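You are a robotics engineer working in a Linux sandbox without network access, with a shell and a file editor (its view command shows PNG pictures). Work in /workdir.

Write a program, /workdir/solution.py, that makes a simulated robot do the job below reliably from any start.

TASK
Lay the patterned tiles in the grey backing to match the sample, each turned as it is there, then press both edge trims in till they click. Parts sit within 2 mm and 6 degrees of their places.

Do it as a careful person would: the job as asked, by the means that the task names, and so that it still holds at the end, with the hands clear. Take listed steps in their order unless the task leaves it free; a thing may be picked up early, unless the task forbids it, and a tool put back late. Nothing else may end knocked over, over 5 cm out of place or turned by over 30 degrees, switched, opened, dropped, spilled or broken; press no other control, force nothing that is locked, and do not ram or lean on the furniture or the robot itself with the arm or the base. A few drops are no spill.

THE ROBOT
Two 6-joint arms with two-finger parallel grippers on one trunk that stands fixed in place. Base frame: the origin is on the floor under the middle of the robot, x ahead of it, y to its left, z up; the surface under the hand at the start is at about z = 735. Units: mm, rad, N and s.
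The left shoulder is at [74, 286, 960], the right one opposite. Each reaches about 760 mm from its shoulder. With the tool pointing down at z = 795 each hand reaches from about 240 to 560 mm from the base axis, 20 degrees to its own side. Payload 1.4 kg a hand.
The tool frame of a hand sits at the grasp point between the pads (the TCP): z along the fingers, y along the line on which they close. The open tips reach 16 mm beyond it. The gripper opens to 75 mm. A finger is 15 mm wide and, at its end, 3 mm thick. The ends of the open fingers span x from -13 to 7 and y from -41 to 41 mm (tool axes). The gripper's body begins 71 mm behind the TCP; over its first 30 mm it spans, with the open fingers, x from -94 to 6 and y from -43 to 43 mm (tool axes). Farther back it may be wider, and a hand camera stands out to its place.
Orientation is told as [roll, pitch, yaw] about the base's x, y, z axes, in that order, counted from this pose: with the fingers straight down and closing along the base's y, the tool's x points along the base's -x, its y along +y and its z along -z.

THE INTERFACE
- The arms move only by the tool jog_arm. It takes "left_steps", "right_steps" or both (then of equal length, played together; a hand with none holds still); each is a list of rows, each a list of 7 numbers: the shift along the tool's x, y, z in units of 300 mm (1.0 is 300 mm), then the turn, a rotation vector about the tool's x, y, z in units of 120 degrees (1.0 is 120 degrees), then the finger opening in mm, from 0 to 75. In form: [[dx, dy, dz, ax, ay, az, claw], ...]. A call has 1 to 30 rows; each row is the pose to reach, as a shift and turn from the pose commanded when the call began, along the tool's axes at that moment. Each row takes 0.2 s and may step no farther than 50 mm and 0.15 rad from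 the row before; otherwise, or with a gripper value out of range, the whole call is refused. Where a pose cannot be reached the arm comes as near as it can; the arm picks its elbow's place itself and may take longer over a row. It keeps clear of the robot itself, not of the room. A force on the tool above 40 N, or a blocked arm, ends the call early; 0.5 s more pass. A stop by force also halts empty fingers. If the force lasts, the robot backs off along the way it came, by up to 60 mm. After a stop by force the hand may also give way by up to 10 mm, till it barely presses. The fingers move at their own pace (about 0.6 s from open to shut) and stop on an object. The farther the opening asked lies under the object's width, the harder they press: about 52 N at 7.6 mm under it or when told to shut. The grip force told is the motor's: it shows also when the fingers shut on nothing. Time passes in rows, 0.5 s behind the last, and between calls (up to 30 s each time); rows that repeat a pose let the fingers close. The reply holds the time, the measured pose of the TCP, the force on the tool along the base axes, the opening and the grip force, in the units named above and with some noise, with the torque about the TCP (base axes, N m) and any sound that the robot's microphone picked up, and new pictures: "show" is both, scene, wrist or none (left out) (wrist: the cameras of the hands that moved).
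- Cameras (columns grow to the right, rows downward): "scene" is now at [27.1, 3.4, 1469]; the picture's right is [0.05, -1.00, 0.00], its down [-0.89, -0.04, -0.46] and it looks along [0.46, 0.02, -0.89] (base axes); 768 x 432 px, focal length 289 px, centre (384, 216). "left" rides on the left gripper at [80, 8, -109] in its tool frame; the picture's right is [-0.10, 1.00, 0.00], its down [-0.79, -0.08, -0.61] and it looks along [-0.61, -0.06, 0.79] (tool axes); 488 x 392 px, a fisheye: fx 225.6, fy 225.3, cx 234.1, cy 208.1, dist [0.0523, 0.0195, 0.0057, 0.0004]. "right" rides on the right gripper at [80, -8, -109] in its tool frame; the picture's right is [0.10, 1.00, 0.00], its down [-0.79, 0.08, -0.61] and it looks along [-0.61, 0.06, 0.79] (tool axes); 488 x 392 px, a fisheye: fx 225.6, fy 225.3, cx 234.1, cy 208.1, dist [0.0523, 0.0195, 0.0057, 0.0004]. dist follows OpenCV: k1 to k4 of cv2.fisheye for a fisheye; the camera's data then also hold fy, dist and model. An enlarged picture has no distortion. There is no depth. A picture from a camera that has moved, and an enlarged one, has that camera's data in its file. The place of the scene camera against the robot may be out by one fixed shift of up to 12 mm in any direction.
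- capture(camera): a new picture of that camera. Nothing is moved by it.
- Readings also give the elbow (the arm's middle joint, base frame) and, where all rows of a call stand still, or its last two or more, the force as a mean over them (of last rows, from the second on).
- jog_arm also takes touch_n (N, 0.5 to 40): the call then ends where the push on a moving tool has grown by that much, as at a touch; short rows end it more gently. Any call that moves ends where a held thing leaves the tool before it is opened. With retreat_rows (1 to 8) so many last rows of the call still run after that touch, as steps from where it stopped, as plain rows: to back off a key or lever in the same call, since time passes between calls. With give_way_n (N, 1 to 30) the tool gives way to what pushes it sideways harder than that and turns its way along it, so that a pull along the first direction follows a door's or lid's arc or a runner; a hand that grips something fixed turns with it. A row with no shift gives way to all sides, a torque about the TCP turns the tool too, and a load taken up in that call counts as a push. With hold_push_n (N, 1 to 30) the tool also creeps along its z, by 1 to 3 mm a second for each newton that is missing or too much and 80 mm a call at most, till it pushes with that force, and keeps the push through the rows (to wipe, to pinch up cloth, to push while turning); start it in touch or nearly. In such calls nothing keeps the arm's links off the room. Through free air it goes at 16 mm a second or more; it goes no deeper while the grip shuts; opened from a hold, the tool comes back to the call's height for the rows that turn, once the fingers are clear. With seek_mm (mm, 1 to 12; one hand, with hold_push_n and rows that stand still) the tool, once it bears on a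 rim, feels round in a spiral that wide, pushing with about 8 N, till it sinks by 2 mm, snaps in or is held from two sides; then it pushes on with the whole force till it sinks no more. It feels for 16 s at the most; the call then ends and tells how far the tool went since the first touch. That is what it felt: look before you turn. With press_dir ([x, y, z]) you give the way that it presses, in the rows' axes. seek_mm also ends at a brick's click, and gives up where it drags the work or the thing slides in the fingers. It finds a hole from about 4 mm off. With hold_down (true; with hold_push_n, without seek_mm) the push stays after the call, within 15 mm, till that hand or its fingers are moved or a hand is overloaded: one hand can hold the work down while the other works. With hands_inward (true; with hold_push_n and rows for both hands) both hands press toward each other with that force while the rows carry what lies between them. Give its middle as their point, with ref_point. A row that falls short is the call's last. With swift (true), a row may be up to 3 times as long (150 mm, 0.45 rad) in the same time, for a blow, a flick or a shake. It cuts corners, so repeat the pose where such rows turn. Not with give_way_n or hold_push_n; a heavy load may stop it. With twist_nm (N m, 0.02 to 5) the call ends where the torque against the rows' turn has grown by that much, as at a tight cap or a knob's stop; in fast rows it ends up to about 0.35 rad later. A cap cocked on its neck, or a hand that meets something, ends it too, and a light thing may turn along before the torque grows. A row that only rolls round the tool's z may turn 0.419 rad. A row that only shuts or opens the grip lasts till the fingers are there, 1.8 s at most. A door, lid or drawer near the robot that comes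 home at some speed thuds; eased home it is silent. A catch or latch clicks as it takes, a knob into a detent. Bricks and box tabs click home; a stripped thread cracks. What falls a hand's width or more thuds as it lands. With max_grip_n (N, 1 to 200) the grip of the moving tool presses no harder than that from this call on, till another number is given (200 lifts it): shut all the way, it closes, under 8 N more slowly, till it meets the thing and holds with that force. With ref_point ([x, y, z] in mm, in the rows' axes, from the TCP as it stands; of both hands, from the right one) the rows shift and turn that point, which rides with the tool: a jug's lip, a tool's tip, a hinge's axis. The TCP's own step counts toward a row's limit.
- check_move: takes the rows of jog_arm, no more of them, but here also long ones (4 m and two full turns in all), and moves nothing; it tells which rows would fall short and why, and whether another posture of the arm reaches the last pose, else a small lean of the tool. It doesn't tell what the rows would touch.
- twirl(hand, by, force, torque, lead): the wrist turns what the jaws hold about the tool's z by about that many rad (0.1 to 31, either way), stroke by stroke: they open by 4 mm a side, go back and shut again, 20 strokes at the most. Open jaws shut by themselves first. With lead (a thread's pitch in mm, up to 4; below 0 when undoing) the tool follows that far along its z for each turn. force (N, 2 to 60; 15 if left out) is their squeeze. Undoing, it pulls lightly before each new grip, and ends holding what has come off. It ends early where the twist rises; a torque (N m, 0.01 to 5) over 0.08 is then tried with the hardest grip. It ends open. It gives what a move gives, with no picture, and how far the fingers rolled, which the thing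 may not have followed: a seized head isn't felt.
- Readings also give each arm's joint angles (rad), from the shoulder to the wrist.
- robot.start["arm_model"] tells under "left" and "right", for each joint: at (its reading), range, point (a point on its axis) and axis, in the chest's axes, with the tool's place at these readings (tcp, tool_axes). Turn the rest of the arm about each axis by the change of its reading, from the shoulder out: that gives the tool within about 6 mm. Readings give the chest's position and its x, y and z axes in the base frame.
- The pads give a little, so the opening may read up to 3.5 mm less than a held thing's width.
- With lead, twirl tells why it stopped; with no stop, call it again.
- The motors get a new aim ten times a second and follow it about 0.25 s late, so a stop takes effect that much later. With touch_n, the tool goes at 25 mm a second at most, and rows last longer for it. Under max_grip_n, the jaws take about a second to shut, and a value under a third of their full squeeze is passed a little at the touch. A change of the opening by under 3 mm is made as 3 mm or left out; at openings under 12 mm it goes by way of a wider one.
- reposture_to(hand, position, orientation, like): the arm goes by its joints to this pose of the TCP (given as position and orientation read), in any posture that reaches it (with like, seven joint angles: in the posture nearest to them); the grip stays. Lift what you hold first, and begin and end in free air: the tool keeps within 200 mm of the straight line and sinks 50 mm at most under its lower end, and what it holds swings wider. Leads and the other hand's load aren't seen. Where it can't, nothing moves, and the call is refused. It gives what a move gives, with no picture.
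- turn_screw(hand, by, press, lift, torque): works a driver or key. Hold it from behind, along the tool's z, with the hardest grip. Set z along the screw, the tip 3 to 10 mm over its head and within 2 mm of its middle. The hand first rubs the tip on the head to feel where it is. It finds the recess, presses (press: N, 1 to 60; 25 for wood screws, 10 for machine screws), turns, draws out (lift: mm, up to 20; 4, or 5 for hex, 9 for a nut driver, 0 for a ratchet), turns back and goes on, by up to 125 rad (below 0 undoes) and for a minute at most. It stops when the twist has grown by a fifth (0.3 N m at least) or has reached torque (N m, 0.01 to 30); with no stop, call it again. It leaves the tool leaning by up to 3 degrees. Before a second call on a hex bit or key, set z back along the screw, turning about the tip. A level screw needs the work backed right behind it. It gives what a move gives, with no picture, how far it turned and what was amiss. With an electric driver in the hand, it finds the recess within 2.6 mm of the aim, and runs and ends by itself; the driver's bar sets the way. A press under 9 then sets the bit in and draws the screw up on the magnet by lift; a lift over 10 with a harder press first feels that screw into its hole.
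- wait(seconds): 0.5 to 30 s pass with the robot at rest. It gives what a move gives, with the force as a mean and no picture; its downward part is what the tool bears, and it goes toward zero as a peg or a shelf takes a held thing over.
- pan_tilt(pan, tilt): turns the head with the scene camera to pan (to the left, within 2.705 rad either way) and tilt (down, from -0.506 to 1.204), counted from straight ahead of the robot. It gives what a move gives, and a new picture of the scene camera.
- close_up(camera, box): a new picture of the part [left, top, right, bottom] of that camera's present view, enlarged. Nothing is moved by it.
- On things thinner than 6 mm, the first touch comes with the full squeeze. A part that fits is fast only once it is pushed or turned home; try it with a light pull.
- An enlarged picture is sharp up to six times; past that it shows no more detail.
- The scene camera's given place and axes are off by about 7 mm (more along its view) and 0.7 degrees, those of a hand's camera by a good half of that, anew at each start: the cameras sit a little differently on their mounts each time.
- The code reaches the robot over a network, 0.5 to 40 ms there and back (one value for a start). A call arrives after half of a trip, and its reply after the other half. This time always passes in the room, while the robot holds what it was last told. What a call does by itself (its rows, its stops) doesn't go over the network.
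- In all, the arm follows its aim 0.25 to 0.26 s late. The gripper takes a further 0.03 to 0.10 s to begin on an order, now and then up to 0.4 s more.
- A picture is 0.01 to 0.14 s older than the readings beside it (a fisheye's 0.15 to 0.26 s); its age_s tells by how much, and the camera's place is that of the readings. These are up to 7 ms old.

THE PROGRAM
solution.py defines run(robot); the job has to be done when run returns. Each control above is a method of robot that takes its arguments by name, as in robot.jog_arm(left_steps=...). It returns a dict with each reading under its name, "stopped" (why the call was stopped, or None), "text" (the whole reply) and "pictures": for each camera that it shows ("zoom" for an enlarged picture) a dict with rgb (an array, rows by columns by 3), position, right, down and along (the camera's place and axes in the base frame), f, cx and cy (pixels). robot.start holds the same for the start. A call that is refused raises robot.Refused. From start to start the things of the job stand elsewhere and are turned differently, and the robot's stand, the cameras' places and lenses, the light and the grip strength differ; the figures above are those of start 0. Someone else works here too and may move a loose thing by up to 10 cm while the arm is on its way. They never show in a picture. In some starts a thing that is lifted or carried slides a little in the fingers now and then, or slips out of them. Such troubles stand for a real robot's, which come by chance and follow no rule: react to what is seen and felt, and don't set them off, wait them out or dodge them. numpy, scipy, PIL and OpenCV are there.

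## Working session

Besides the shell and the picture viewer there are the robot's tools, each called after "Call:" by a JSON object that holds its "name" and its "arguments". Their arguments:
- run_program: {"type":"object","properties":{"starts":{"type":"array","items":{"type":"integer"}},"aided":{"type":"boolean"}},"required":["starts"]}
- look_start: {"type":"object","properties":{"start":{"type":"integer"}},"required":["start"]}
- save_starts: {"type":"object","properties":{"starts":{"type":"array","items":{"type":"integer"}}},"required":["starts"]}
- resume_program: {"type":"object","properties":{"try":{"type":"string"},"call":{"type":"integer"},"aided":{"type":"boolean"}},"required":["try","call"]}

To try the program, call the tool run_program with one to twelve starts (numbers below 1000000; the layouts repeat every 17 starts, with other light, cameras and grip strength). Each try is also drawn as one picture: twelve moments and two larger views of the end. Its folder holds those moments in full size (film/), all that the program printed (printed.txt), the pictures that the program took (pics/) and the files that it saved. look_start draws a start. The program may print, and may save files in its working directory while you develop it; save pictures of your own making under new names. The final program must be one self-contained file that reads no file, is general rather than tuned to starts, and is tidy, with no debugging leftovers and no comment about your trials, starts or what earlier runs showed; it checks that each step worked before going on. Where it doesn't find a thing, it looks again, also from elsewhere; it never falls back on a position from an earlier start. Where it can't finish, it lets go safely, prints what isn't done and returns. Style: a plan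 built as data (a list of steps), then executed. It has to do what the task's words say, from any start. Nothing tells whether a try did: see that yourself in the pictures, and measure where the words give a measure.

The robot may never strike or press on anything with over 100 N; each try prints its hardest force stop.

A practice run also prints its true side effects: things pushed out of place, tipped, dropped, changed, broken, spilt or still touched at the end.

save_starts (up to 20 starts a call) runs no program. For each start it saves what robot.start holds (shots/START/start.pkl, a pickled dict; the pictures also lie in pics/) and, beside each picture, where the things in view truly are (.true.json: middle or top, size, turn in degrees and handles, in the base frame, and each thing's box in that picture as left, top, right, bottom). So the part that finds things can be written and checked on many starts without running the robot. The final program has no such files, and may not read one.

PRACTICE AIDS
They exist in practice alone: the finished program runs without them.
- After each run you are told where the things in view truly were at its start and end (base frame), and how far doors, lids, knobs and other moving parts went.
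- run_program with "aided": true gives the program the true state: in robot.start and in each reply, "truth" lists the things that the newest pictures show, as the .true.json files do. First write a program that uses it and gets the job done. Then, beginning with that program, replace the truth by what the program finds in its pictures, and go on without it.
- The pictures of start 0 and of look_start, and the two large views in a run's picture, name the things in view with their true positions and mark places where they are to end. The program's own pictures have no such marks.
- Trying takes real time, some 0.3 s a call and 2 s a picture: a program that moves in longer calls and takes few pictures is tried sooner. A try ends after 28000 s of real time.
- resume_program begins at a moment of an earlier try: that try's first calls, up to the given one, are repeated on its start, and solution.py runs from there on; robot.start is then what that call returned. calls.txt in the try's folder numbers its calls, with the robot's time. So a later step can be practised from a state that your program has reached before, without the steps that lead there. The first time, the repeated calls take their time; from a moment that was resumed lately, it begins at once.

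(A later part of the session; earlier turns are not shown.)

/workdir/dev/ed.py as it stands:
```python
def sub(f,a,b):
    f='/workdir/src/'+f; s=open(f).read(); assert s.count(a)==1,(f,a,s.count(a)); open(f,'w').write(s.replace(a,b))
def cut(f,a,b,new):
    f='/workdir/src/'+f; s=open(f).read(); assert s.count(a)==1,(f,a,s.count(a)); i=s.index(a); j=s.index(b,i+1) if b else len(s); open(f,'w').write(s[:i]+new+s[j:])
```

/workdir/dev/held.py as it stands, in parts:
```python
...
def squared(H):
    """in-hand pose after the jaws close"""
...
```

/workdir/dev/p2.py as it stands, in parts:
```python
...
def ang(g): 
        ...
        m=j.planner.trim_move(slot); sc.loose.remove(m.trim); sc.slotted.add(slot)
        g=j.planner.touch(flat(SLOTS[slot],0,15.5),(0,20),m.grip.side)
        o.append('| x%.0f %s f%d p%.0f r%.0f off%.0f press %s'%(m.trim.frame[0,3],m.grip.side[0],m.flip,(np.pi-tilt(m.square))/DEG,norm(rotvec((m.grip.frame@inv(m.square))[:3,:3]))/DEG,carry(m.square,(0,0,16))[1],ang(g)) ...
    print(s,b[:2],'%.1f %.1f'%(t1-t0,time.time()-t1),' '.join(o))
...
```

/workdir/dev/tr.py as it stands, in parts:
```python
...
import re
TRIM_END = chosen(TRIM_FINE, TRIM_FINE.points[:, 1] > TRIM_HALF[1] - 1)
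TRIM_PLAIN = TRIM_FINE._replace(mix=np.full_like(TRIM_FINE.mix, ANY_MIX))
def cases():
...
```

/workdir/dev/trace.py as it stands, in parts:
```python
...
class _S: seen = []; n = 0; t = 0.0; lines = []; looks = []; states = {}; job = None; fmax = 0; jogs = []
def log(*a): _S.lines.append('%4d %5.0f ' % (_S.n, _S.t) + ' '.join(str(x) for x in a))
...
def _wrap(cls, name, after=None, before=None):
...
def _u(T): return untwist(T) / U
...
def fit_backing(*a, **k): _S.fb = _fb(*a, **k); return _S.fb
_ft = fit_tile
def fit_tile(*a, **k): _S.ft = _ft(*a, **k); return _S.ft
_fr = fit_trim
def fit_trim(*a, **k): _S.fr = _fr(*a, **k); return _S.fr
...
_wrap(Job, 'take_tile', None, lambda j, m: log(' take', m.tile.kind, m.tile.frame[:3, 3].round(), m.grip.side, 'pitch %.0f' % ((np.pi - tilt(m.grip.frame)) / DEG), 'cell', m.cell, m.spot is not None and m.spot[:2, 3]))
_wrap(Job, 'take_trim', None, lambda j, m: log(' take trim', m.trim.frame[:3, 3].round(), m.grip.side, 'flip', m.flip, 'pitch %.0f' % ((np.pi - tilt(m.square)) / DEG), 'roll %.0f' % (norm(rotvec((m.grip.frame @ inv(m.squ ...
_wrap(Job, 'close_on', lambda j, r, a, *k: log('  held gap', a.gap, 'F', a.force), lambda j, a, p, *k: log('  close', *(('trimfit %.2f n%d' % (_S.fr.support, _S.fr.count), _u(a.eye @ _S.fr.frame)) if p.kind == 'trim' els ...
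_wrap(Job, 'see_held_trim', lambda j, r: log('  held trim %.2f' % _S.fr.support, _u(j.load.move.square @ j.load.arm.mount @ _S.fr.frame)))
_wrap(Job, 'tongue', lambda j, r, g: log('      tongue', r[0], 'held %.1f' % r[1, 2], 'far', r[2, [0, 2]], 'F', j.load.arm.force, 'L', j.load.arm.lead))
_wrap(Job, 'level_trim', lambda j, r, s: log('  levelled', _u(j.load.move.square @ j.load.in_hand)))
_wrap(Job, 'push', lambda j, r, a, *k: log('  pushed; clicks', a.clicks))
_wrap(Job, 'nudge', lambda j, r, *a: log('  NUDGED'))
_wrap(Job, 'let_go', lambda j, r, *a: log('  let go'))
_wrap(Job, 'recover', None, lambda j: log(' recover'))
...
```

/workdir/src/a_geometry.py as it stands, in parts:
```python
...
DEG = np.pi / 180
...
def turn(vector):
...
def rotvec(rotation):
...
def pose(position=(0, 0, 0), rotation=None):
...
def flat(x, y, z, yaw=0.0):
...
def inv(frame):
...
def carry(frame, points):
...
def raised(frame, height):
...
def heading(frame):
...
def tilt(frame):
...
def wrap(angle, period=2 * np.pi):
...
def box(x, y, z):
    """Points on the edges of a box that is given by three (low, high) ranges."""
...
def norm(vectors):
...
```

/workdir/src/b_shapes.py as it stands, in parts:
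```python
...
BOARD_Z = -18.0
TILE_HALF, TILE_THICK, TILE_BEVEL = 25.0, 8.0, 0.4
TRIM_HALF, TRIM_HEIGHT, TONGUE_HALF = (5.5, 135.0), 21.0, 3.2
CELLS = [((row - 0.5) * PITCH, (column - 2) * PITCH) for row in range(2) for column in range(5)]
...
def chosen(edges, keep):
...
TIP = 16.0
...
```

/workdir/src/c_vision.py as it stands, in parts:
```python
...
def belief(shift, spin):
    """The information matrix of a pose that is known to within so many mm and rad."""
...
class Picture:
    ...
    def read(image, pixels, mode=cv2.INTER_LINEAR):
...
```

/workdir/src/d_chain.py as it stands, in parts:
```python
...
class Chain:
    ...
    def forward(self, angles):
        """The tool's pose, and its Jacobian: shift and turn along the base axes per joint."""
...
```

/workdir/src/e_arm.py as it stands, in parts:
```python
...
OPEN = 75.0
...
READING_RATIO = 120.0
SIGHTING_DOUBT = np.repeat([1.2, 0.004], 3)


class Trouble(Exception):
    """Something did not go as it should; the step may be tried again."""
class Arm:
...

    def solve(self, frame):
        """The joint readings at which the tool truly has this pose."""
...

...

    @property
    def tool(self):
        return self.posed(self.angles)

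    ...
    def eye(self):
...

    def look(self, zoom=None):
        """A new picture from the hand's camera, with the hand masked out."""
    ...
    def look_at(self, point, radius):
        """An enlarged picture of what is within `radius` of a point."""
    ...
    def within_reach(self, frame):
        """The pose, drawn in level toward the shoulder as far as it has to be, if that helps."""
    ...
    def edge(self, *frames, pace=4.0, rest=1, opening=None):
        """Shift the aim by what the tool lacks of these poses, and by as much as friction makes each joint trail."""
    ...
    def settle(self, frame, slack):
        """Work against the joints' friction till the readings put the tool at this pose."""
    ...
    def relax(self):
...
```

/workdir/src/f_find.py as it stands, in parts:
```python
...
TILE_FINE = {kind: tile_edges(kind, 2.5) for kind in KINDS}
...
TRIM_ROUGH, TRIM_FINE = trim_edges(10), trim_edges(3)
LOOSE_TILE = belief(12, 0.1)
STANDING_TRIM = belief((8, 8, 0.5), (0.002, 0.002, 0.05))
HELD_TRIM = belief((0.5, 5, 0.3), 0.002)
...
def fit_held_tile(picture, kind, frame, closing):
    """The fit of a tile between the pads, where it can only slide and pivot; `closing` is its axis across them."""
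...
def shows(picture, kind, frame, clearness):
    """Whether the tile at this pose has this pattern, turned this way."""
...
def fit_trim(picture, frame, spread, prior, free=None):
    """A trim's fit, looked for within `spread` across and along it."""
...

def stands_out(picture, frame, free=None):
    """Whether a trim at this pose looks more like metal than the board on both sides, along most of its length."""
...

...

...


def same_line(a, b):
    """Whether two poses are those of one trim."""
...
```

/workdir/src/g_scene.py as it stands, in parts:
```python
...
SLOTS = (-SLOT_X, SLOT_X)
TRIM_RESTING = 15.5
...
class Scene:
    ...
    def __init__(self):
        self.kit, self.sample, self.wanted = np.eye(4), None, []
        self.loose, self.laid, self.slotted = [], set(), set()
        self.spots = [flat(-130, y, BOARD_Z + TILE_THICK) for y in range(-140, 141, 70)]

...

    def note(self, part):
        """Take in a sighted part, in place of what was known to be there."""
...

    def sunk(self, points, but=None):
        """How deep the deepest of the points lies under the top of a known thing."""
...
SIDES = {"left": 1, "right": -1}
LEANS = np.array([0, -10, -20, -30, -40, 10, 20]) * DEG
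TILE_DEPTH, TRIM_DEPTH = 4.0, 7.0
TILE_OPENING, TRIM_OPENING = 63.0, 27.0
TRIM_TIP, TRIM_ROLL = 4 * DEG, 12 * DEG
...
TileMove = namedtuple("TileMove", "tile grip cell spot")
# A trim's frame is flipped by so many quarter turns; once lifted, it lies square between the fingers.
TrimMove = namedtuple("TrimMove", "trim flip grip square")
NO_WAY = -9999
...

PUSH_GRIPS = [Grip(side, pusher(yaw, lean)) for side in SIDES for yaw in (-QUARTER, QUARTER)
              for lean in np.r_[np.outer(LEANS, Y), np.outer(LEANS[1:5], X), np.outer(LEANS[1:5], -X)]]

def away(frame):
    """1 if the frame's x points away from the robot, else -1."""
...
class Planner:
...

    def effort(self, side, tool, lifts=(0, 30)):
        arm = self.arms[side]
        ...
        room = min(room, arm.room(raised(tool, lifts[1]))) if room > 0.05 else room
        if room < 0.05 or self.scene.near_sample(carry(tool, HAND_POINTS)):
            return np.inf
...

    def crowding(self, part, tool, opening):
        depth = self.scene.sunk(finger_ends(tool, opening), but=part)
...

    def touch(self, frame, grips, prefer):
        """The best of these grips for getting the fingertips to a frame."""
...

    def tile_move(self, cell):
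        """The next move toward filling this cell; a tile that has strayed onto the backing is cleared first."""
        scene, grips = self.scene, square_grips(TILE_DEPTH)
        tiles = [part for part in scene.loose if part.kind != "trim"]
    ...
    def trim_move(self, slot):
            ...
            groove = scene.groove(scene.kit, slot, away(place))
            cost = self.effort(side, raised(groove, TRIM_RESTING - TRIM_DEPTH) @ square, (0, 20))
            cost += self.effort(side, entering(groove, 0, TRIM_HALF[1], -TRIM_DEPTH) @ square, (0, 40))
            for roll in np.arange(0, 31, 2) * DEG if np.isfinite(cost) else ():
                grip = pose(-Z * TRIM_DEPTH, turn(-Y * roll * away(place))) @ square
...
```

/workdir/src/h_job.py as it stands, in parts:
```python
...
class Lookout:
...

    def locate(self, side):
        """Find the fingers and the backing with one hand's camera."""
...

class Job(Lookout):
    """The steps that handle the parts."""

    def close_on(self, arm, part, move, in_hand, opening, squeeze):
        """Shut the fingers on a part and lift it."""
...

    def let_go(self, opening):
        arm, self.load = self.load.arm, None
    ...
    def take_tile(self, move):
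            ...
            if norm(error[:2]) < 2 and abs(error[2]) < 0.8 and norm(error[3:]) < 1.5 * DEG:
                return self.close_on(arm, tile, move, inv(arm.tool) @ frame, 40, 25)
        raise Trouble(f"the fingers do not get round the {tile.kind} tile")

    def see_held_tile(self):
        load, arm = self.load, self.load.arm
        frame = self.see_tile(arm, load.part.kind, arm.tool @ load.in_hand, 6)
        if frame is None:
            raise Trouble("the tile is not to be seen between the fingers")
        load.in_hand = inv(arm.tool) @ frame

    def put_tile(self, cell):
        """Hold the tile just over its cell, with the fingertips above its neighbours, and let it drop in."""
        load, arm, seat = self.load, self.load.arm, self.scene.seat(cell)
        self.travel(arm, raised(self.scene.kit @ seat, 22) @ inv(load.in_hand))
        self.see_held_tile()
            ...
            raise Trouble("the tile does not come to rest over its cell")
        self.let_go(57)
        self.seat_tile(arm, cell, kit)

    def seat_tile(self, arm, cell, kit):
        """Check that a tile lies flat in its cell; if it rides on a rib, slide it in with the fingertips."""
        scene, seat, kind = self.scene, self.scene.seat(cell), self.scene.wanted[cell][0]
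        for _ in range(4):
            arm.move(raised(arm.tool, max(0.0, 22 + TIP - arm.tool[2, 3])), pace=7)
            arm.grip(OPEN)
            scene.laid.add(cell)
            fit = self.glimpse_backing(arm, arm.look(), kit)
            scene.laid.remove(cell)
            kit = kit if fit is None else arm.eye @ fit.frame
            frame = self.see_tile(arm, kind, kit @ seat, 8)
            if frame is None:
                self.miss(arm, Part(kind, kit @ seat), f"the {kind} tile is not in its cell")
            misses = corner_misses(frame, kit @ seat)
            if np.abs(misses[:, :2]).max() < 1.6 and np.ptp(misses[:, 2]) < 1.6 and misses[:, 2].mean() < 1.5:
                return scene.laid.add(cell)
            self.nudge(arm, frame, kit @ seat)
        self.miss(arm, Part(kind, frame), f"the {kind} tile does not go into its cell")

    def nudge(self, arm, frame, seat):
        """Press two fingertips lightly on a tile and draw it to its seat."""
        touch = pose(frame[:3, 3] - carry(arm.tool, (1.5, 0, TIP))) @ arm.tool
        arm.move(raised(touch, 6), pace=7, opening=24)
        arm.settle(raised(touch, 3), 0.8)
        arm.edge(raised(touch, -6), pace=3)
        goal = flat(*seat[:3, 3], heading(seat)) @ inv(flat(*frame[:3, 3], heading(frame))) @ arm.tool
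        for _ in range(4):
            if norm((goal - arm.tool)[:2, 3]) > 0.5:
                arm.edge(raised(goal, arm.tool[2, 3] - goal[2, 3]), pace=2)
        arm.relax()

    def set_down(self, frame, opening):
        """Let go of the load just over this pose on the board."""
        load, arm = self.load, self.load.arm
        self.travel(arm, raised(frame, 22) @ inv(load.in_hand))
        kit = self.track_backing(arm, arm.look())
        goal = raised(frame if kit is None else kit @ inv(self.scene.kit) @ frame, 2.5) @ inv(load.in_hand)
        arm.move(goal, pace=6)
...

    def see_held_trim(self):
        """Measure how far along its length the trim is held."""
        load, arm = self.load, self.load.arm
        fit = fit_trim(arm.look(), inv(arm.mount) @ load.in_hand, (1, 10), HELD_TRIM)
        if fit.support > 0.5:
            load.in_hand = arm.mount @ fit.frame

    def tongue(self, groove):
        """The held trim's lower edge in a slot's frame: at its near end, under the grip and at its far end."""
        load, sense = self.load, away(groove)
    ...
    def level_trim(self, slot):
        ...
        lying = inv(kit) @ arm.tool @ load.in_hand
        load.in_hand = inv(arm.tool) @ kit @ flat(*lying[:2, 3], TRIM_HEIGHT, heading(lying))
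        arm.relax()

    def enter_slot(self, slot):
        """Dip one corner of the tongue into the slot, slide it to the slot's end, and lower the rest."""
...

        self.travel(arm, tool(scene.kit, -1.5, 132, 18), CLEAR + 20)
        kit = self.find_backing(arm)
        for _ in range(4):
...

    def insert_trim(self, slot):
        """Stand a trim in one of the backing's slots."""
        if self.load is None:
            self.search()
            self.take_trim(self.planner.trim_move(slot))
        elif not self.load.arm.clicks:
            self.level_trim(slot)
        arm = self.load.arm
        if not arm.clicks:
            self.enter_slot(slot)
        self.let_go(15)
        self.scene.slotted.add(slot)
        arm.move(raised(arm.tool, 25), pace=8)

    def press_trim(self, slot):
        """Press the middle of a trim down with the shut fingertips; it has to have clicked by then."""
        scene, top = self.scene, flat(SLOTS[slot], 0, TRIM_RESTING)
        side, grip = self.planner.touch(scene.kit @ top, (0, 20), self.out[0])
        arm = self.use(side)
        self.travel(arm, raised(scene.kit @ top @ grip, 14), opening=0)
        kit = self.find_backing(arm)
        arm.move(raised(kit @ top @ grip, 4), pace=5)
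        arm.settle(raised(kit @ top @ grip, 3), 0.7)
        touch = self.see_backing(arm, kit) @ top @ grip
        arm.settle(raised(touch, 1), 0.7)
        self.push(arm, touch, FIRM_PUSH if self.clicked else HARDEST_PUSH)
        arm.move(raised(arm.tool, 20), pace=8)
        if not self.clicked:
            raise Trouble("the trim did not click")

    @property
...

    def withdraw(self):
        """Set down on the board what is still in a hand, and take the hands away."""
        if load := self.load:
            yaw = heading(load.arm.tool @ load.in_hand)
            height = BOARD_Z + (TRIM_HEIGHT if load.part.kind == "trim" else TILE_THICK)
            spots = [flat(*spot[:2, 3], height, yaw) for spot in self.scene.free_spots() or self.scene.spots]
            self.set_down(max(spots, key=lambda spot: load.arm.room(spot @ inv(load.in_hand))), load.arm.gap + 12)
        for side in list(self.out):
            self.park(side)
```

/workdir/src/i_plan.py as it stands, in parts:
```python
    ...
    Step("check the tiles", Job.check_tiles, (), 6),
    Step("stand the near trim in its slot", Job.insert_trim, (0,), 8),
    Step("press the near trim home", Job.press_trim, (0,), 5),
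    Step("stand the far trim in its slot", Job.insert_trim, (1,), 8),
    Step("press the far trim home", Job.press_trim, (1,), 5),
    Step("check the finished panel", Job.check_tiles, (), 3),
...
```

```bash
cd /workdir && cat > /tmp/e.py <<'E'
exec(open('dev/ed.py').read())
# ---- shapes / arm: the robot's own stand
sub('e_arm.py','''SIGHTING_DOUBT = np.repeat([1.2, 0.004], 3)
''','''SIGHTING_DOUBT = np.repeat([1.2, 0.004], 3)
STAND_FRONT, STAND_TOP = 169.0, 890.0
HAND_CORNERS = np.r_[box((-7, 7), (-23, 23), (TIP,)), box((-80, 7), (-63, 63), (-64,)), box((60, 88), (-25, 25), (-152,))]
''')
sub('e_arm.py','''    @property
    def tool(self):''','''    def meets_stand(self, frame):
        """Whether the hand would come too near the robot's own stand at this pose."""
        corners = carry(self.chain.forward(self.solve(frame))[0], HAND_CORNERS)
        return np.any((corners[:, 0] < STAND_FRONT) & (corners[:, 2] < STAND_TOP))

    @property
    def tool(self):''')
# ---- find
sub('f_find.py','''LOOSE_TILE = belief''','''TRIM_END = chosen(TRIM_FINE, TRIM_FINE.points[:, 1] > TRIM_HALF[1] - 1)
LOOSE_TILE = belief''')
sub('f_find.py','''def stands_out(''','''def shows_trim(picture, fit):
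    """Whether a fit is that of a trim whose end at +y is in view."""
    return fit.support > 0.4 and picture.fit(fit.frame, TRIM_END, (2,), HELD_TRIM).count > 8


def stands_out(''')
# ---- scene
sub('g_scene.py','''        self.loose, self.laid, self.slotted = [], set(), set()
''','''        self.loose, self.laid, self.doubtful, self.slotted = [], set(), set(), set()
''')
cut('g_scene.py','    def note(self, part):','    def sunk(','''    def near_seat(self, cell, frame):
        """Whether a tile at this pose in the backing's frame is within a push of a cell's seat."""
        offset = inv(self.seat(cell)) @ frame
        return norm(offset[:2, 3]) < 12 and abs(heading(offset)) < 15 * DEG

    def note(self, part):
        """Take in a sighted part, in place of what was known to be there."""
        def same(other, frame):
            if "trim" in (other.kind, part.kind):
                return other.kind == part.kind and same_line(frame, part.frame)
            return norm((frame - part.frame)[:2, 3]) < 25

        for other in self.fitted():
            turned = wrap(heading(self.kit @ other.frame) - heading(part.frame), np.pi if part.kind == "trim" else 2 * np.pi)
            if same(other, self.kit @ other.frame) and other.kind == part.kind and abs(turned) < 12 * DEG:
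                return
        self.loose = [other for other in self.loose if not same(other, other.frame)]
        for cell, (kind, _) in enumerate(self.wanted):
            if kind == part.kind and cell not in self.laid and self.near_seat(cell, inv(self.kit) @ part.frame):
                return self.fill(cell)
        self.loose.append(part)

    def fill(self, cell):
        """Count a cell as filled, by a tile that has yet to be looked at closely."""
        self.laid.add(cell)
        self.doubtful.add(cell)

''')
sub('g_scene.py','TILE_DEPTH, TRIM_DEPTH = 4.0, 7.0','TILE_DEPTH, TRIM_DEPTH = 4.0, 8.5')
sub('g_scene.py','''# A trim's frame is flipped by so many quarter turns; once lifted, it lies square between the fingers.
TrimMove = namedtuple("TrimMove", "trim flip grip square")''','''# The grip on a trim counts from `place`: its pose with y running toward the camera.
TrimMove = namedtuple("TrimMove", "trim place grip")''')
sub('g_scene.py','''LEANS = np.array([0, -10, -20, -30, -40, 10, 20]) * DEG
''','''LEANS = np.array([0, -10, -20, -30, -40, 10, 20]) * DEG
ROLLS = np.array(sorted(range(-24, 31, 2), key=abs)) * DEG
''')
sub('g_scene.py','''def away(frame):''','''def squared(in_hand):
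    """A part's pose in the tool's frame once the pads have centred it and turned it square to them."""
    axis = in_hand[:3, np.argmax(np.abs(in_hand[1, :3]))]
    sine = np.cross(axis * np.sign(axis[1]), Y)
    return pose(in_hand[:3, 3] * (1, 0, 1), turn(sine / np.sinc(np.arcsin(norm(sine)) / np.pi)) @ in_hand[:3, :3])


def away(frame):''')
sub('g_scene.py','''        if room < 0.05 or self.scene.near_sample(carry(tool, HAND_POINTS)):''','''        if room < 0.05 or arm.meets_stand(tool) or self.scene.near_sample(carry(tool, HAND_POINTS)):''')
cut('g_scene.py','''            for roll in np.arange(0, 31, 2)''',None,'''            for roll in ROLLS if np.isfinite(cost) else ():
                grip = pose(-Z * (TRIM_DEPTH + 5 * abs(roll)), turn(-Y * roll * away(place))) @ square
                effort = self.effort(side, place @ grip, (0, 12))
                if np.isfinite(effort):
                    moves.append(TrimMove(trim, place, Grip(side, grip)))
                    costs.append(cost + effort + 6 * abs(roll) + offset / 100 + self.crowding(trim, place @ grip, TRIM_OPENING))
                    break
        return moves[self.cheapest("carry a trim", costs)]
''')
# ---- job
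sub('h_job.py','''    def locate(self, side):''','''    def see_trim(self, arm, guess, spread):
        """A standing trim's pose and the board's, as this arm finds them; None if its near end does not show."""
        picture = arm.look()
        kit = self.track_backing(arm, picture)
        board = np.eye(4) if kit is None else kit @ inv(self.scene.kit)
        fit = fit_trim(picture, inv(arm.eye) @ board @ guess, spread, STANDING_TRIM)
        frame = inv(board) @ arm.eye @ fit.frame
        return (flat(*frame[:2, 3], guess[2, 3], heading(frame)), board) if shows_trim(picture, fit) else None

    def locate(self, side):''')
cut('h_job.py','    def close_on(','    def let_go(','''    def close_on(self, arm, part, frame, move, opening, squeeze):
        """Shut the fingers on a part that this arm has seen at `frame`, and lift it."""
        arm.grip(opening, squeeze)
        load = Load(arm, part, squared(inv(arm.tool) @ frame), move)
        if not load.held:
            self.miss(arm, part, f"the fingers did not get hold of the {part.kind} part")
        self.scene.loose.remove(part)
        self.load = load
        arm.move(arm.within_reach(raised(arm.tool, 35)), pace=7)

''')
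sub('h_job.py','self.close_on(arm, tile, move, inv(arm.tool) @ frame, 40, 25)','self.close_on(arm, tile, frame, move, 40, 25)')
cut('h_job.py','    def see_held_tile(','    def put_tile(','''    def see_held_tile(self):
        """Measure how the tile lies between the fingers."""
        load, arm = self.load, self.load.arm
        guess = squared(load.in_hand)
        picture = arm.look_at(carry(arm.tool, guess[:3, 3]), 48)
        fit = fit_held_tile(picture, load.part.kind, inv(arm.mount) @ guess, np.argmax(np.abs(guess[1, :3])))
        if fit.support < 0.6:
            raise Trouble("the tile is not to be seen between the fingers")
        load.in_hand = arm.mount @ fit.frame

''')
cut('h_job.py','''        self.let_go(57)''','    def set_down(','''        self.let_go(57)
        self.scene.fill(cell)
        arm.move(raised(arm.tool, 18), pace=7)
        arm.grip(OPEN)
        self.inspect(arm, cell)

    def inspect(self, arm, cell):
        """Look closely at a cell's tile: the doubt about it ends if it lies flat there, else it gets a push."""
        scene, seat, kind = self.scene, self.scene.seat(cell), self.scene.wanted[cell][0]
        kit = self.find_backing(arm)
        frame = self.see_tile(arm, kind, kit @ seat, 9)
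        if frame is None or not scene.near_seat(cell, inv(kit) @ frame):
            scene.laid.remove(cell)
            scene.doubtful.remove(cell)
            self.miss(arm, Part(kind, kit @ seat), f"the {kind} tile is not in its cell")
        misses = corner_misses(frame, kit @ seat)
        if np.abs(misses[:, :2]).max() < 1.8 and misses[:, 2].max() < 2.2:
            scene.doubtful.remove(cell)
        else:
            self.nudge(cell, inv(kit) @ frame)

    def reach_for(self, frame, grips, opening):
        """Bring the fingertips over a pose in the backing's frame; the arm, its grip, and where it finds the backing."""
        side, grip = self.planner.touch(self.scene.kit @ frame, grips, self.out[0])
        arm = self.use(side)
        self.travel(arm, raised(self.scene.kit @ frame @ grip, 20), opening=opening)
        return arm, grip

    def nudge(self, cell, lying):
        """Push a tile that rides on a rib into its cell, with the shut fingertips against its high side."""
        start, end = push_line(flat(*CELLS[cell], TILE_THICK), lying)
        arm, grip = self.reach_for(start, PUSH_GRIPS, 0)
        kit = self.find_backing(arm)
        for height in (6, 0):
            arm.move(raised(kit @ start @ grip, height), pace=5)
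            arm.settle(raised(kit @ start @ grip, height), 0.5 + height / 10)
            kit = self.see_backing(arm, kit)
        arm.settle(kit @ start @ grip, 0.5)
        arm.edge(kit @ end @ grip, pace=1.5)
        arm.settle(kit @ end @ grip, 0.5)
        arm.move(raised(kit @ start @ grip, 8), pace=5)

    def clear_doubts(self):
        """Inspect and push the doubtful tiles till each is seen to lie flat in its cell."""
        for cell in sorted(self.scene.doubtful):
            for _ in range(4):
                if cell in self.scene.doubtful:
                    self.inspect(self.reach_for(self.scene.seat(cell), square_grips(0), OPEN)[0], cell)
        if self.scene.doubtful:
            raise Trouble("a tile does not go into its cell")

''')
cut('h_job.py','    def set_down(','    def see_held_trim(','''    def set_down(self, frame):
        """Let go of the load just over this pose on the board."""
        load, arm = self.load, self.load.arm
        self.travel(arm, raised(frame, 22) @ inv(load.in_hand))
        kit = self.track_backing(arm, arm.look())
        goal = raised(frame if kit is None else kit @ inv(self.scene.kit) @ frame, 2.5) @ inv(load.in_hand)
        arm.move(goal, pace=6)
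        arm.settle(goal, 1.2)
        self.let_go(arm.gap + 13)
        self.scene.loose.append(Part(load.part.kind, frame))

    def lay_tile(self, cell):
        """Fill one cell of the backing as the sample shows it."""
        for _ in range(5):
            if self.load is None:
                self.search()
                self.clear_doubts()
                if cell in self.scene.laid:
                    return
                self.take_tile(self.planner.tile_move(cell))
            move = self.load.move
            if move.spot is None:
                self.put_tile(move.cell)
            else:
                self.set_down(move.spot)
        raise Trouble("no tile gets to the cell")

    def check_tiles(self):
        """See that every cell shows what the sample shows, and lay anew what does not."""
        scene, unseen = self.scene, set(range(len(CELLS)))
        for cell in sorted(unseen - scene.laid):
            self.lay_tile(cell)
        for side, place in itertools.product(sorted(SIDES, key=lambda side: side not in self.out), CHECK_VIEWS):
            if unseen and (arm := self.visit(side, scene.kit @ view(side, *place))):
                picture = arm.look()
                kit = self.track_backing(arm, picture)
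                for cell in list(unseen) if kit is not None else ():
                    kind, seat = scene.wanted[cell][0], inv(arm.eye) @ kit @ scene.seat(cell)
                    fit = picture.fit(seat, TILE_FINE[kind], (3, 2, 1.2), belief((3, 3, 0.3), (0.005, 0.005, 0.1)))
                    if fit.support > 0.7 and shows(picture, kind, seat, 0.4) and np.abs(corner_misses(fit.frame, seat)).max() < 2:
                        unseen.remove(cell)
        scene.doubtful = unseen
        self.clear_doubts()

    def take_trim(self, move):
        trim, place, (side, grip) = move
        arm = self.use(side)
        for shift in (0, 45, -45):
            guess = place @ pose(Y * shift)
            self.travel(arm, arm.within_reach(raised(guess @ pose(Y * 25) @ grip, 45)), opening=OPEN)
            if seen := self.see_trim(arm, guess, (14, 35)):
                break
        for height in (14, 0):
            if not seen:
                self.miss(arm, trim, "the trim is not where it was")
            trim.frame, board = seen
            arm.move(raised(board @ trim.frame @ grip, height), pace=8, opening=TRIM_OPENING)
            arm.settle(raised(board @ trim.frame @ grip, height), 0.7 + height / 15)
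            seen = height and self.see_trim(arm, trim.frame, (4, 5))
        for either in self.arms.values():
            either.clicks = 0
        self.close_on(arm, trim, board @ trim.frame, move, 0, 200)

''')
cut('h_job.py','    def see_held_trim(','    def tongue(','''    def see_held_trim(self):
        """Measure how far along its length the trim is held."""
        load, arm = self.load, self.load.arm
        picture = arm.look()
        fit = fit_trim(picture, inv(arm.mount) @ load.in_hand, (1, 14), HELD_TRIM)
        if shows_trim(picture, fit):
            load.in_hand = arm.mount @ fit.frame

''')
sub('h_job.py','''        load.in_hand = inv(arm.tool) @ kit @ flat(*lying[:2, 3], TRIM_HEIGHT, heading(lying))
        arm.relax()
''','''        load.in_hand = inv(arm.tool) @ kit @ flat(*lying[:2, 3], TRIM_HEIGHT, heading(lying))
        arm.relax()
        self.see_held_trim()
''')
cut('h_job.py','    def insert_trim(','    @property\n    def clicked','''    def insert_trim(self, slot):
        """Set a trim in one of the backing's slots and press it down with the hand that holds it."""
        if self.load is None:
            self.search()
            self.take_trim(self.planner.trim_move(slot))
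        arm = self.load.arm
        if not arm.clicks:
            self.level_trim(slot)
            self.enter_slot(slot)
        self.let_go(15)
        self.scene.slotted.add(slot)
        arm.move(raised(arm.tool, 25), pace=8)

    def press_trim(self, slot):
        """Press harder on the middle of a trim that has not clicked yet, with the shut fingertips."""
        if self.clicked:
            return
        top = flat(SLOTS[slot], 0, TRIM_RESTING)
        arm, grip = self.reach_for(top, square_grips(0)[::2], 0)
        kit = self.find_backing(arm)
        arm.move(raised(kit @ top @ grip, 4), pace=5)
        arm.settle(raised(kit @ top @ grip, 3), 0.7)
        touch = self.see_backing(arm, kit) @ top @ grip
        arm.settle(raised(touch, 1), 0.7)
        self.push(arm, touch, HARDEST_PUSH)
        arm.move(raised(arm.tool, 20), pace=8)
        if not self.clicked:
            raise Trouble("the trim did not click")

''')
cut('h_job.py','    def withdraw(',None,'''    def withdraw(self):
        """Put back what is still in a hand, and take the hands away."""
        if load := self.load:
            places = [pose(X * shift) @ load.part.frame for shift in (0, 15, -15, 30, -30)]
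            self.set_down(min(places, key=lambda place: np.isinf(self.planner.effort(load.arm.side, place @ inv(load.in_hand)))))
        for side in list(self.out):
            self.park(side)
''')
sub('h_job.py','''class Job(Lookout):''','''def push_line(seat, lying):
    """Where the fingertips start and end their push on the highest side of a tile that rides on a rib."""
    lines = []
    for frame in (spun(seat, quarter) for quarter in range(4)):
        corners = sorted(carry(inv(frame) @ lying, TILE_CORNERS), key=lambda corner: corner[0])[:2]
        (x_a, _, z_a), (x_b, _, z_b) = sorted(corners, key=lambda corner: corner[1])
        y = np.clip(6 * (x_a - x_b), -14, 14)
        lines.append((z_a + z_b - (x_a + x_b) / 2, frame @ pose((min(x_a, x_b) - 4.5, y, 1)), frame @ pose((0.4 - TILE_HALF, y, 1))))
    return max(lines, key=lambda line: line[0])[1:]


class Job(Lookout):''')
E
python3 /tmp/e.py && grep -n "square_grips(0)" src/*.py
```

```text
src/h_job.py:350:                    self.inspect(self.reach_for(self.scene.seat(cell), square_grips(0), OPEN)[0], cell)
src/h_job.py:508:        arm, grip = self.reach_for(top, square_grips(0)[::2], 0)
```

```bash
cd /workdir && cat > /tmp/e.py <<'E'
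exec(open('dev/ed.py').read())
cut('g_scene.py','    def effort(','    def crowding(','''    def effort(self, side, tool, lift=30):
        """What it costs an arm to get to this pose from `lift` above it."""
        arm = self.arms[side]
        room = arm.room(tool)
        room = min(room, arm.room(raised(tool, lift))) if room > 0.05 else room
        if room < 0.05 or arm.meets_stand(tool) or self.scene.near_sample(carry(tool, HAND_POINTS)):
            return np.inf
        return 1.3 * (np.pi - tilt(tool)) ** 2 + 2 * max(0.0, 0.15 - room)

''')
cut('g_scene.py','    def touch(','    def tile_move(','''    def touch(self, topic, frame, grips, prefer):
        """The best of these grips for getting the fingertips to a frame."""
        costs = [self.effort(side, frame @ grip, 20) + 0.1 * (side != prefer) for side, grip in grips]
        return grips[self.cheapest(topic, costs)]

''')
sub('g_scene.py','@ square, (0, 20))','@ square, 20)')
sub('g_scene.py','@ square, (0, 40))','@ square, 40)')
sub('g_scene.py','place @ grip, (0, 12))','place @ grip, 12)')
sub('g_scene.py','''PUSH_GRIPS = [''','''TILE_GRIPS, TOUCH_GRIPS = square_grips(TILE_DEPTH), square_grips(0)
PUSH_GRIPS = [''')
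sub('g_scene.py','scene, grips = self.scene, square_grips(TILE_DEPTH)','scene, grips = self.scene, TILE_GRIPS')
cut('h_job.py','    def reach_for(','    def nudge(','''    def reach_for(self, topic, frame, grips, opening):
        """Bring the fingertips over a pose in the backing's frame; the arm and the grip that do it."""
        side, grip = self.planner.touch(topic, self.scene.kit @ frame, grips, self.out[0])
        arm = self.use(side)
        self.travel(arm, raised(self.scene.kit @ frame @ grip, 20), opening=opening)
        return arm, grip

''')
sub('h_job.py','self.reach_for(start, PUSH_GRIPS, 0)','self.reach_for(f"push tile {cell + 1}", start, PUSH_GRIPS, 0)')
sub('h_job.py','''                    self.inspect(self.reach_for(self.scene.seat(cell), square_grips(0), OPEN)[0], cell)
''','''                    arm, _ = self.reach_for(f"look at tile {cell + 1}", self.scene.seat(cell), TOUCH_GRIPS, OPEN)
                    self.inspect(arm, cell)
''')
sub('h_job.py','self.reach_for(top, square_grips(0)[::2], 0)','self.reach_for("press the trim", top, TOUCH_GRIPS, 0)')
sub('h_job.py','''        for _ in range(5):
            if self.load is None:
                self.search()''','''        for _ in range(8):
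            if self.load is None:
                self.search()''')
cut('h_job.py','    def see_trim(','    def locate(','''    def see_trim(self, arm, trim, guess, spread):
        """Note where a standing trim is, and return its pose as this arm finds it; None unless its near end shows."""
        picture = arm.look()
        kit = self.track_backing(arm, picture)
        board = np.eye(4) if kit is None else kit @ inv(self.scene.kit)
        fit = fit_trim(picture, inv(arm.eye) @ board @ guess, spread, STANDING_TRIM)
        if not shows_trim(picture, fit):
            return None
        frame = inv(board) @ arm.eye @ fit.frame
        trim.frame = flat(*frame[:2, 3], BOARD_Z + TRIM_HEIGHT, heading(frame))
        return board @ trim.frame

''')
cut('h_job.py','    def take_trim(','    def see_held_trim(','''    def take_trim(self, move):
        """Find the trim's near end from above, look again from just over it, and grip it."""
        trim, place, (side, grip) = move
        arm = self.use(side)
        for guess in (place @ pose(Y * shift) for shift in (0, 45, -45)):
            self.travel(arm, arm.within_reach(raised(guess @ pose(Y * 25) @ grip, 45)), opening=OPEN)
            if (frame := self.see_trim(arm, trim, guess, (14, 35))) is not None:
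                arm.move(raised(frame @ grip, 16), pace=8, opening=TRIM_OPENING)
                arm.settle(raised(frame @ grip, 16), 1.6)
                frame = self.see_trim(arm, trim, trim.frame, (4, 5))
                break
        if frame is None:
            self.miss(arm, trim, "the trim is not where it was")
        arm.move(frame @ grip, pace=8)
        arm.settle(frame @ grip, 0.7)
        for either in self.arms.values():
            either.clicks = 0
        self.close_on(arm, trim, frame, move, 0, 200)
        self.see_held_trim()

''')
sub('h_job.py','''        arm.relax()
        self.see_held_trim()
''','''        arm.relax()
''')
sub('h_job.py','''        self.travel(arm, tool(scene.kit, -1.5, 132, 18), CLEAR + 20)
''','''        self.travel(arm, tool(scene.kit, -1.5, 132, 18), CLEAR + 5)
        self.see_held_trim()
''')
sub('i_plan.py','''    Step("stand the near trim in its slot", Job.insert_trim, (0,), 8),
    Step("press the near trim home", Job.press_trim, (0,), 5),
    Step("stand the far trim in its slot", Job.insert_trim, (1,), 8),
    Step("press the far trim home", Job.press_trim, (1,), 5),''','''    Step("press the near trim into its slot", Job.insert_trim, (0,), 8),
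    Step("make the near trim click", Job.press_trim, (0,), 5),
    Step("press the far trim into its slot", Job.insert_trim, (1,), 8),
    Step("make the far trim click", Job.press_trim, (1,), 5),''')
s=open('dev/trace.py').read()
def r(a,b):
    global s; assert s.count(a)==1,a; s=s.replace(a,b)
r('''_ft = fit_tile
def fit_tile(*a, **k): _S.ft = _ft(*a, **k); return _S.ft
''','''_fh = fit_held_tile
def fit_held_tile(p, k, f, c):
    r = _fh(p, k, f, c); log('    heldtile %.2f' % r.support, _u(inv(f) @ r.frame)); return r
_S.rf = (None, 0, 0)
''')
r('''m.grip.side, 'flip', m.flip, 'pitch %.0f' % ((np.pi - tilt(m.square)) / DEG), 'roll %.0f' % (norm(rotvec((m.grip.frame @ inv(m.square))[:3, :3])) / DEG)))''',
  '''m.grip.side, 'head %.0f' % (heading(m.place) / DEG), 'lean', (m.place @ m.grip.frame)[:2, 2] / -DEG, 'off %.0f' % carry(m.grip.frame, Z * TIP)[1]))
_wrap(Job, 'see_trim', lambda j, r, a, t, g, s: log('    trim %.2f' % _S.fr.support, 'NO' if r is None else _u(inv(g) @ t.frame)))''')
r('''lambda j, a, p, *k: log('  close', *(('trimfit %.2f n%d' % (_S.fr.support, _S.fr.count), _u(a.eye @ _S.fr.frame)) if p.kind == 'trim' else ())))''','''lambda j, a, p, *k: log('  close'))''')
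r('''_u(j.load.move.square @ j.load.arm.mount @ _S.fr.frame)))''','''_tr(j.load.in_hand)))
def _tr(h): return np.r_[carry(inv(h), Z * TIP), np.arcsin(h[2, 1]) / DEG, np.arcsin(h[1, 2]) / DEG]''')
r('''_u(j.load.move.square @ j.load.in_hand)))''','''_tr(j.load.in_hand)))''')
r('''_wrap(Job, 'nudge', lambda j, r, *a: log('  NUDGED'))''','''_wrap(Job, 'nudge', lambda j, r, *a: log('  NUDGED'))
_wrap(Job, 'reach_for', lambda j, r, t, f, *a: log('  reach', t, r[0].side, _u(f)[[0, 1, 2, 5]], 'lean %.0f' % ((np.pi - tilt(r[1])) / DEG)))''')
open('dev/trace.py','w').write(s)
s=open('dev/p2.py').read()
r('''        g=j.planner.touch(flat(SLOTS[slot],0,15.5),(0,20),m.grip.side)
        o.append('| x%.0f %s f%d p%.0f r%.0f off%.0f press %s'%(m.trim.frame[0,3],m.grip.side[0],m.flip,(np.pi-tilt(m.square))/DEG,norm(rotvec((m.grip.frame@inv(m.square))[:3,:3]))/DEG,carry(m.square,(0,0,16))[1],ang(g)))''',
'''        g=j.planner.touch('p',flat(SLOTS[slot],0,15.5),TOUCH_GRIPS,m.grip.side)
        o.append('| x%.0f %s h%.0f lean%s off%.0f press %s'%(m.trim.frame[0,3],m.grip.side[0],heading(m.place)/DEG,((m.place@m.grip.frame)[:2,2]/-DEG).round(),carry(m.grip.frame,(0,0,16))[1],ang(g)))
    o.append('push:'+' '.join(''.join(ang(j.planner.touch(str((c,q)),spun(flat(*CELLS[c],9),q)@pose(-X*30),PUSH_GRIPS,'left')) for q in range(4)) for c in (0,4,5,9)))
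    if 0: pass''')
open('dev/p2.py','w').write(s)
E
python3 /tmp/e.py && dev/build.sh dev/trace.py && python3 dev/p2.py
```

```text
1832 solution.py
0 [415.  25.] 3.5 0.6 0:r0 5:r0 1:r0 6:r0 2:r0 7:l10 3:l0 8:l0 4:l0 9:l0 | x-145 l h16 lean[-0. -0.] off44 press l0 | x176 r h178 lean[-10. -19.] off59 press r20 push:l10r0r0l10 l0l0l0l0 r0r0r0r0 l0l0l0l0
      Fl:0,0,0,0 Fr:0,0,0,0 Sal:0,0,0,0 Sar:0,0,0,0 Sul:0,0,0,0,24 Sur:0,0,0,0,40 Sel:0,0,0,0,100,40,0,0,0,0,112,72 Ser:0,0,8,0,124,44,0,0,8,0,132,72 Cl:0,0,0 Cr:24,0,0
1 [365.  75.] 4.5 0.6 0:r0 5:r0 1:r0 6:r0 2:r0 7:l0 3:l0 8:l0 4:l0 9:l0 | x189 r h169 lean[ -2. -10.] off38 press r0 | x-142 l h-4 lean[ 8. -1.] off44 press l0 push:l0l0l0l0 l0l0l0l0 l0l10l10l0 l0l0l0l0
      Fl:0,0,0,0 Fr:0,0,0,0 Sal:0,0,0,0 Sar:0,0,0,0 Sul:0,0,0,0,0 Sur:0,0,0,0,20 Sel:0,0,0,0,32,0,0,0,0,0,48,24 Ser:0,0,4,0,108,4,0,0,0,0,112,28 Cl:0,0,0 Cr:16,0,0
2 [415. 125.] 4.1 0.5 0:r0 5:r10 1:r10 6:l10 2:r30 7:l0 3:l0 8:l0 4:l0 9:l0 | x-163 l h-1 lean[-0. -0.] off44 press l0 | x133 l h-4 lean[-3. 10.] off38 press l0 push:l0l0l0l0 l0l0l0l0 l0l10l10l0 l0l0l0l0
      Fl:0,0,0,0 Fr:0,0,0,0 Sal:0,0,0,0 Sar:0,0,0,0 Sul:0,0,0,0,0 Sur:32,0,0,0,92 Sel:0,0,0,0,60,44,0,0,0,0,84,84 Ser:0,0,76,0,180,68,0,0,72,0,180,88 Cl:0,0,0 Cr:88,48,32
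3 [465. 125.] 6.9 0.5 0:r10 5:r20 1:r20 6:l20 2:r30>[-130.   70.] 2:l0 7:l0 3:l0 8:l0 4:l0 9:l20 | x130 l h0 lean[-10.  10.] off38 press l0 | x194 l h1 lean[-21.  19.] off39 press l0 push:l0l10l10l0 l0l0l0l0 l10l20l20l10 l0l0l0l0
      Fl:0,0,0,0 Fr:0,0,0,0 Sal:0,0,0,0 Sar:0,0,0,0 Sul:0,0,0,0,48 Sur:68,28,0,16,132 Sel:0,0,0,0,108,92,0,0,0,0,132,132 Ser:20,0,112,0,X,116,8,0,108,0,X,136 Cl:0,0,0 Cr:124,84,68
4 [415.  25.] 7.0 0.6 0:r0 5:r0 1:r0 6:r0 2:r0 7:l10 3:l0 8:l0 4:l0 9:l0 | x130 l h0 lean[-2. 20.] off39 press l0 | x193 r h178 lean[ -8. -19.] off39 press r20 push:l10r0r0l10 l0l0l0l0 r0r0r0r0 l0l0l0l0
      Fl:0,0,0,0 Fr:0,0,0,0 Sal:0,0,0,0 Sar:0,0,0,0 Sul:0,0,0,0,24 Sur:0,0,0,0,40 Sel:0,0,0,0,100,40,0,0,0,0,112,72 Ser:0,0,8,0,124,44,0,0,8,0,132,72 Cl:0,0,0 Cr:24,0,0
5 [465.  25.] 6.9 0.6 0:r0 5:r0 1:r0 6:r20 2:l0 7:r30 3:l0 8:l10 4:l0 9:l20 | x130 l h0 lean[-11.  20.] off59 press l0 | x175 l h0 lean[-20.  20.] off59 press l10 push:r0r0r0r0 l0l0l0l0 r0r10r0r10 l0l10l0l0
      Fl:0,0,0,0 Fr:0,0,0,0 Sal:0,0,0,0 Sar:0,0,0,0 Sul:0,0,0,0,68 Sur:8,0,0,0,88 Sel:0,0,20,0,144,88,0,0,28,0,160,120 Ser:0,0,48,0,168,92,0,0,52,0,176,120 Cl:40,0,0 Cr:64,20,8
6 [465. 125.] 7.4 0.6 0:r10 5:r20 1:r20 6:l20 2:r30>[-130.   70.] 2:l0 7:l0 3:l0 8:l0 4:l0 9:l20 | x130 l h0 lean[-10.  10.] off38 press l0 | x175 l h0 lean[-19.  10.] off38 press l0 push:l0l10l10l0 l0l0l0l0 l10l20l20l10 l0l0l0l0
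      Fl:0,0,0,0 Fr:0,0,0,0 Sal:0,0,0,0 Sar:0,0,0,0 Sul:0,0,0,0,48 Sur:72,28,0,16,132 Sel:0,0,0,0,108,92,0,0,0,0,132,132 Ser:20,0,112,0,X,116,8,0,108,0,X,136 Cl:0,0,0 Cr:124,84,68
7 [415. -25.] 7.5 0.6 0:r0 5:r0 1:r0 6:r0 2:l0 7:r10 3:l0 8:l0 4:l0 9:l0 | x130 r h180 lean[ -2. -20.] off39 press r0 | x175 r h180 lean[ -9. -20.] off59 press r20 push:r0r0r0r0 l0l0l0l0 r0r0r0r0 l0l0l0l0
      Fl:0,0,0,0 Fr:0,0,0,0 Sal:0,0,0,0 Sar:0,0,0,0 Sul:0,0,0,0,40 Sur:0,0,0,0,24 Sel:0,0,8,0,124,44,0,0,8,0,132,72 Ser:0,0,0,0,100,40,0,0,0,0,112,72 Cl:24,0,0 Cr:0,0,0
8 [365.  25.] 7.7 0.6 0:r0 5:r0 1:r0 6:r0 2:r0 7:l0 3:l0 8:l0 4:l0 9:l0 | x130 l h0 lean[-0. 10.] off38 press l0 | x175 l h0 lean[-2. 20.] off39 press l0 push:l0l10l10l0 l0l0l0l0 l10r0r0l10 l0l0l0l0
      Fl:0,0,0,0 Fr:0,0,0,0 Sal:0,0,0,0 Sar:0,0,0,0 Sul:0,0,0,0,0 Sur:0,0,0,0,0 Sel:0,0,0,0,56,0,0,0,0,0,64,20 Ser:0,0,0,0,80,0,0,0,0,0,88,24 Cl:0,0,0 Cr:0,0,0
9 [365. 125.] 7.3 0.6 0:r0 5:r0 1:r0 6:l0 2:r20 7:l0 3:l0 8:l0 4:l0 9:l0 | x130 l h0 lean[-0. -0.] off44 press l0 | x175 l h0 lean[-0. -0.] off44 press l0 push:l0l0l0l0 l0l0l0l0 l0l0l0l0 l0l0l0l0
      Fl:0,0,0,0 Fr:0,0,0,0 Sal:0,0,0,0 Sar:0,0,0,0 Sul:0,0,0,0,0 Sur:0,0,0,0,52 Sel:0,0,0,0,12,0,0,0,0,0,36,36 Ser:0,0,44,0,140,20,0,0,32,0,140,40 Cl:0,0,0 Cr:52,12,0
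10 [315. 125.] 7.3 0.5 0:r0 5:r0 1:r0 6:l0 2:r10 7:l10 3:l0 8:l0 4:l0 9:l0 | x130 l h0 lean[-0. -0.] off44 press l0 | x175 l h0 lean[-0. -0.] off44 press l0 push:l0l0l0l0 l0l0l0l0 l0l0l0l0 l0l0l0l0
      Fl:0,0,0,0 Fr:0,0,0,0 Sal:0,0,0,0 Sar:0,0,0,0 Sul:0,0,0,0,0 Sur:0,0,0,0,12 Sel:0,0,0,0,0,0,0,0,0,0,0,0 Ser:0,0,16,0,104,0,0,0,0,0,100,0 Cl:0,0,0 Cr:20,0,0
```

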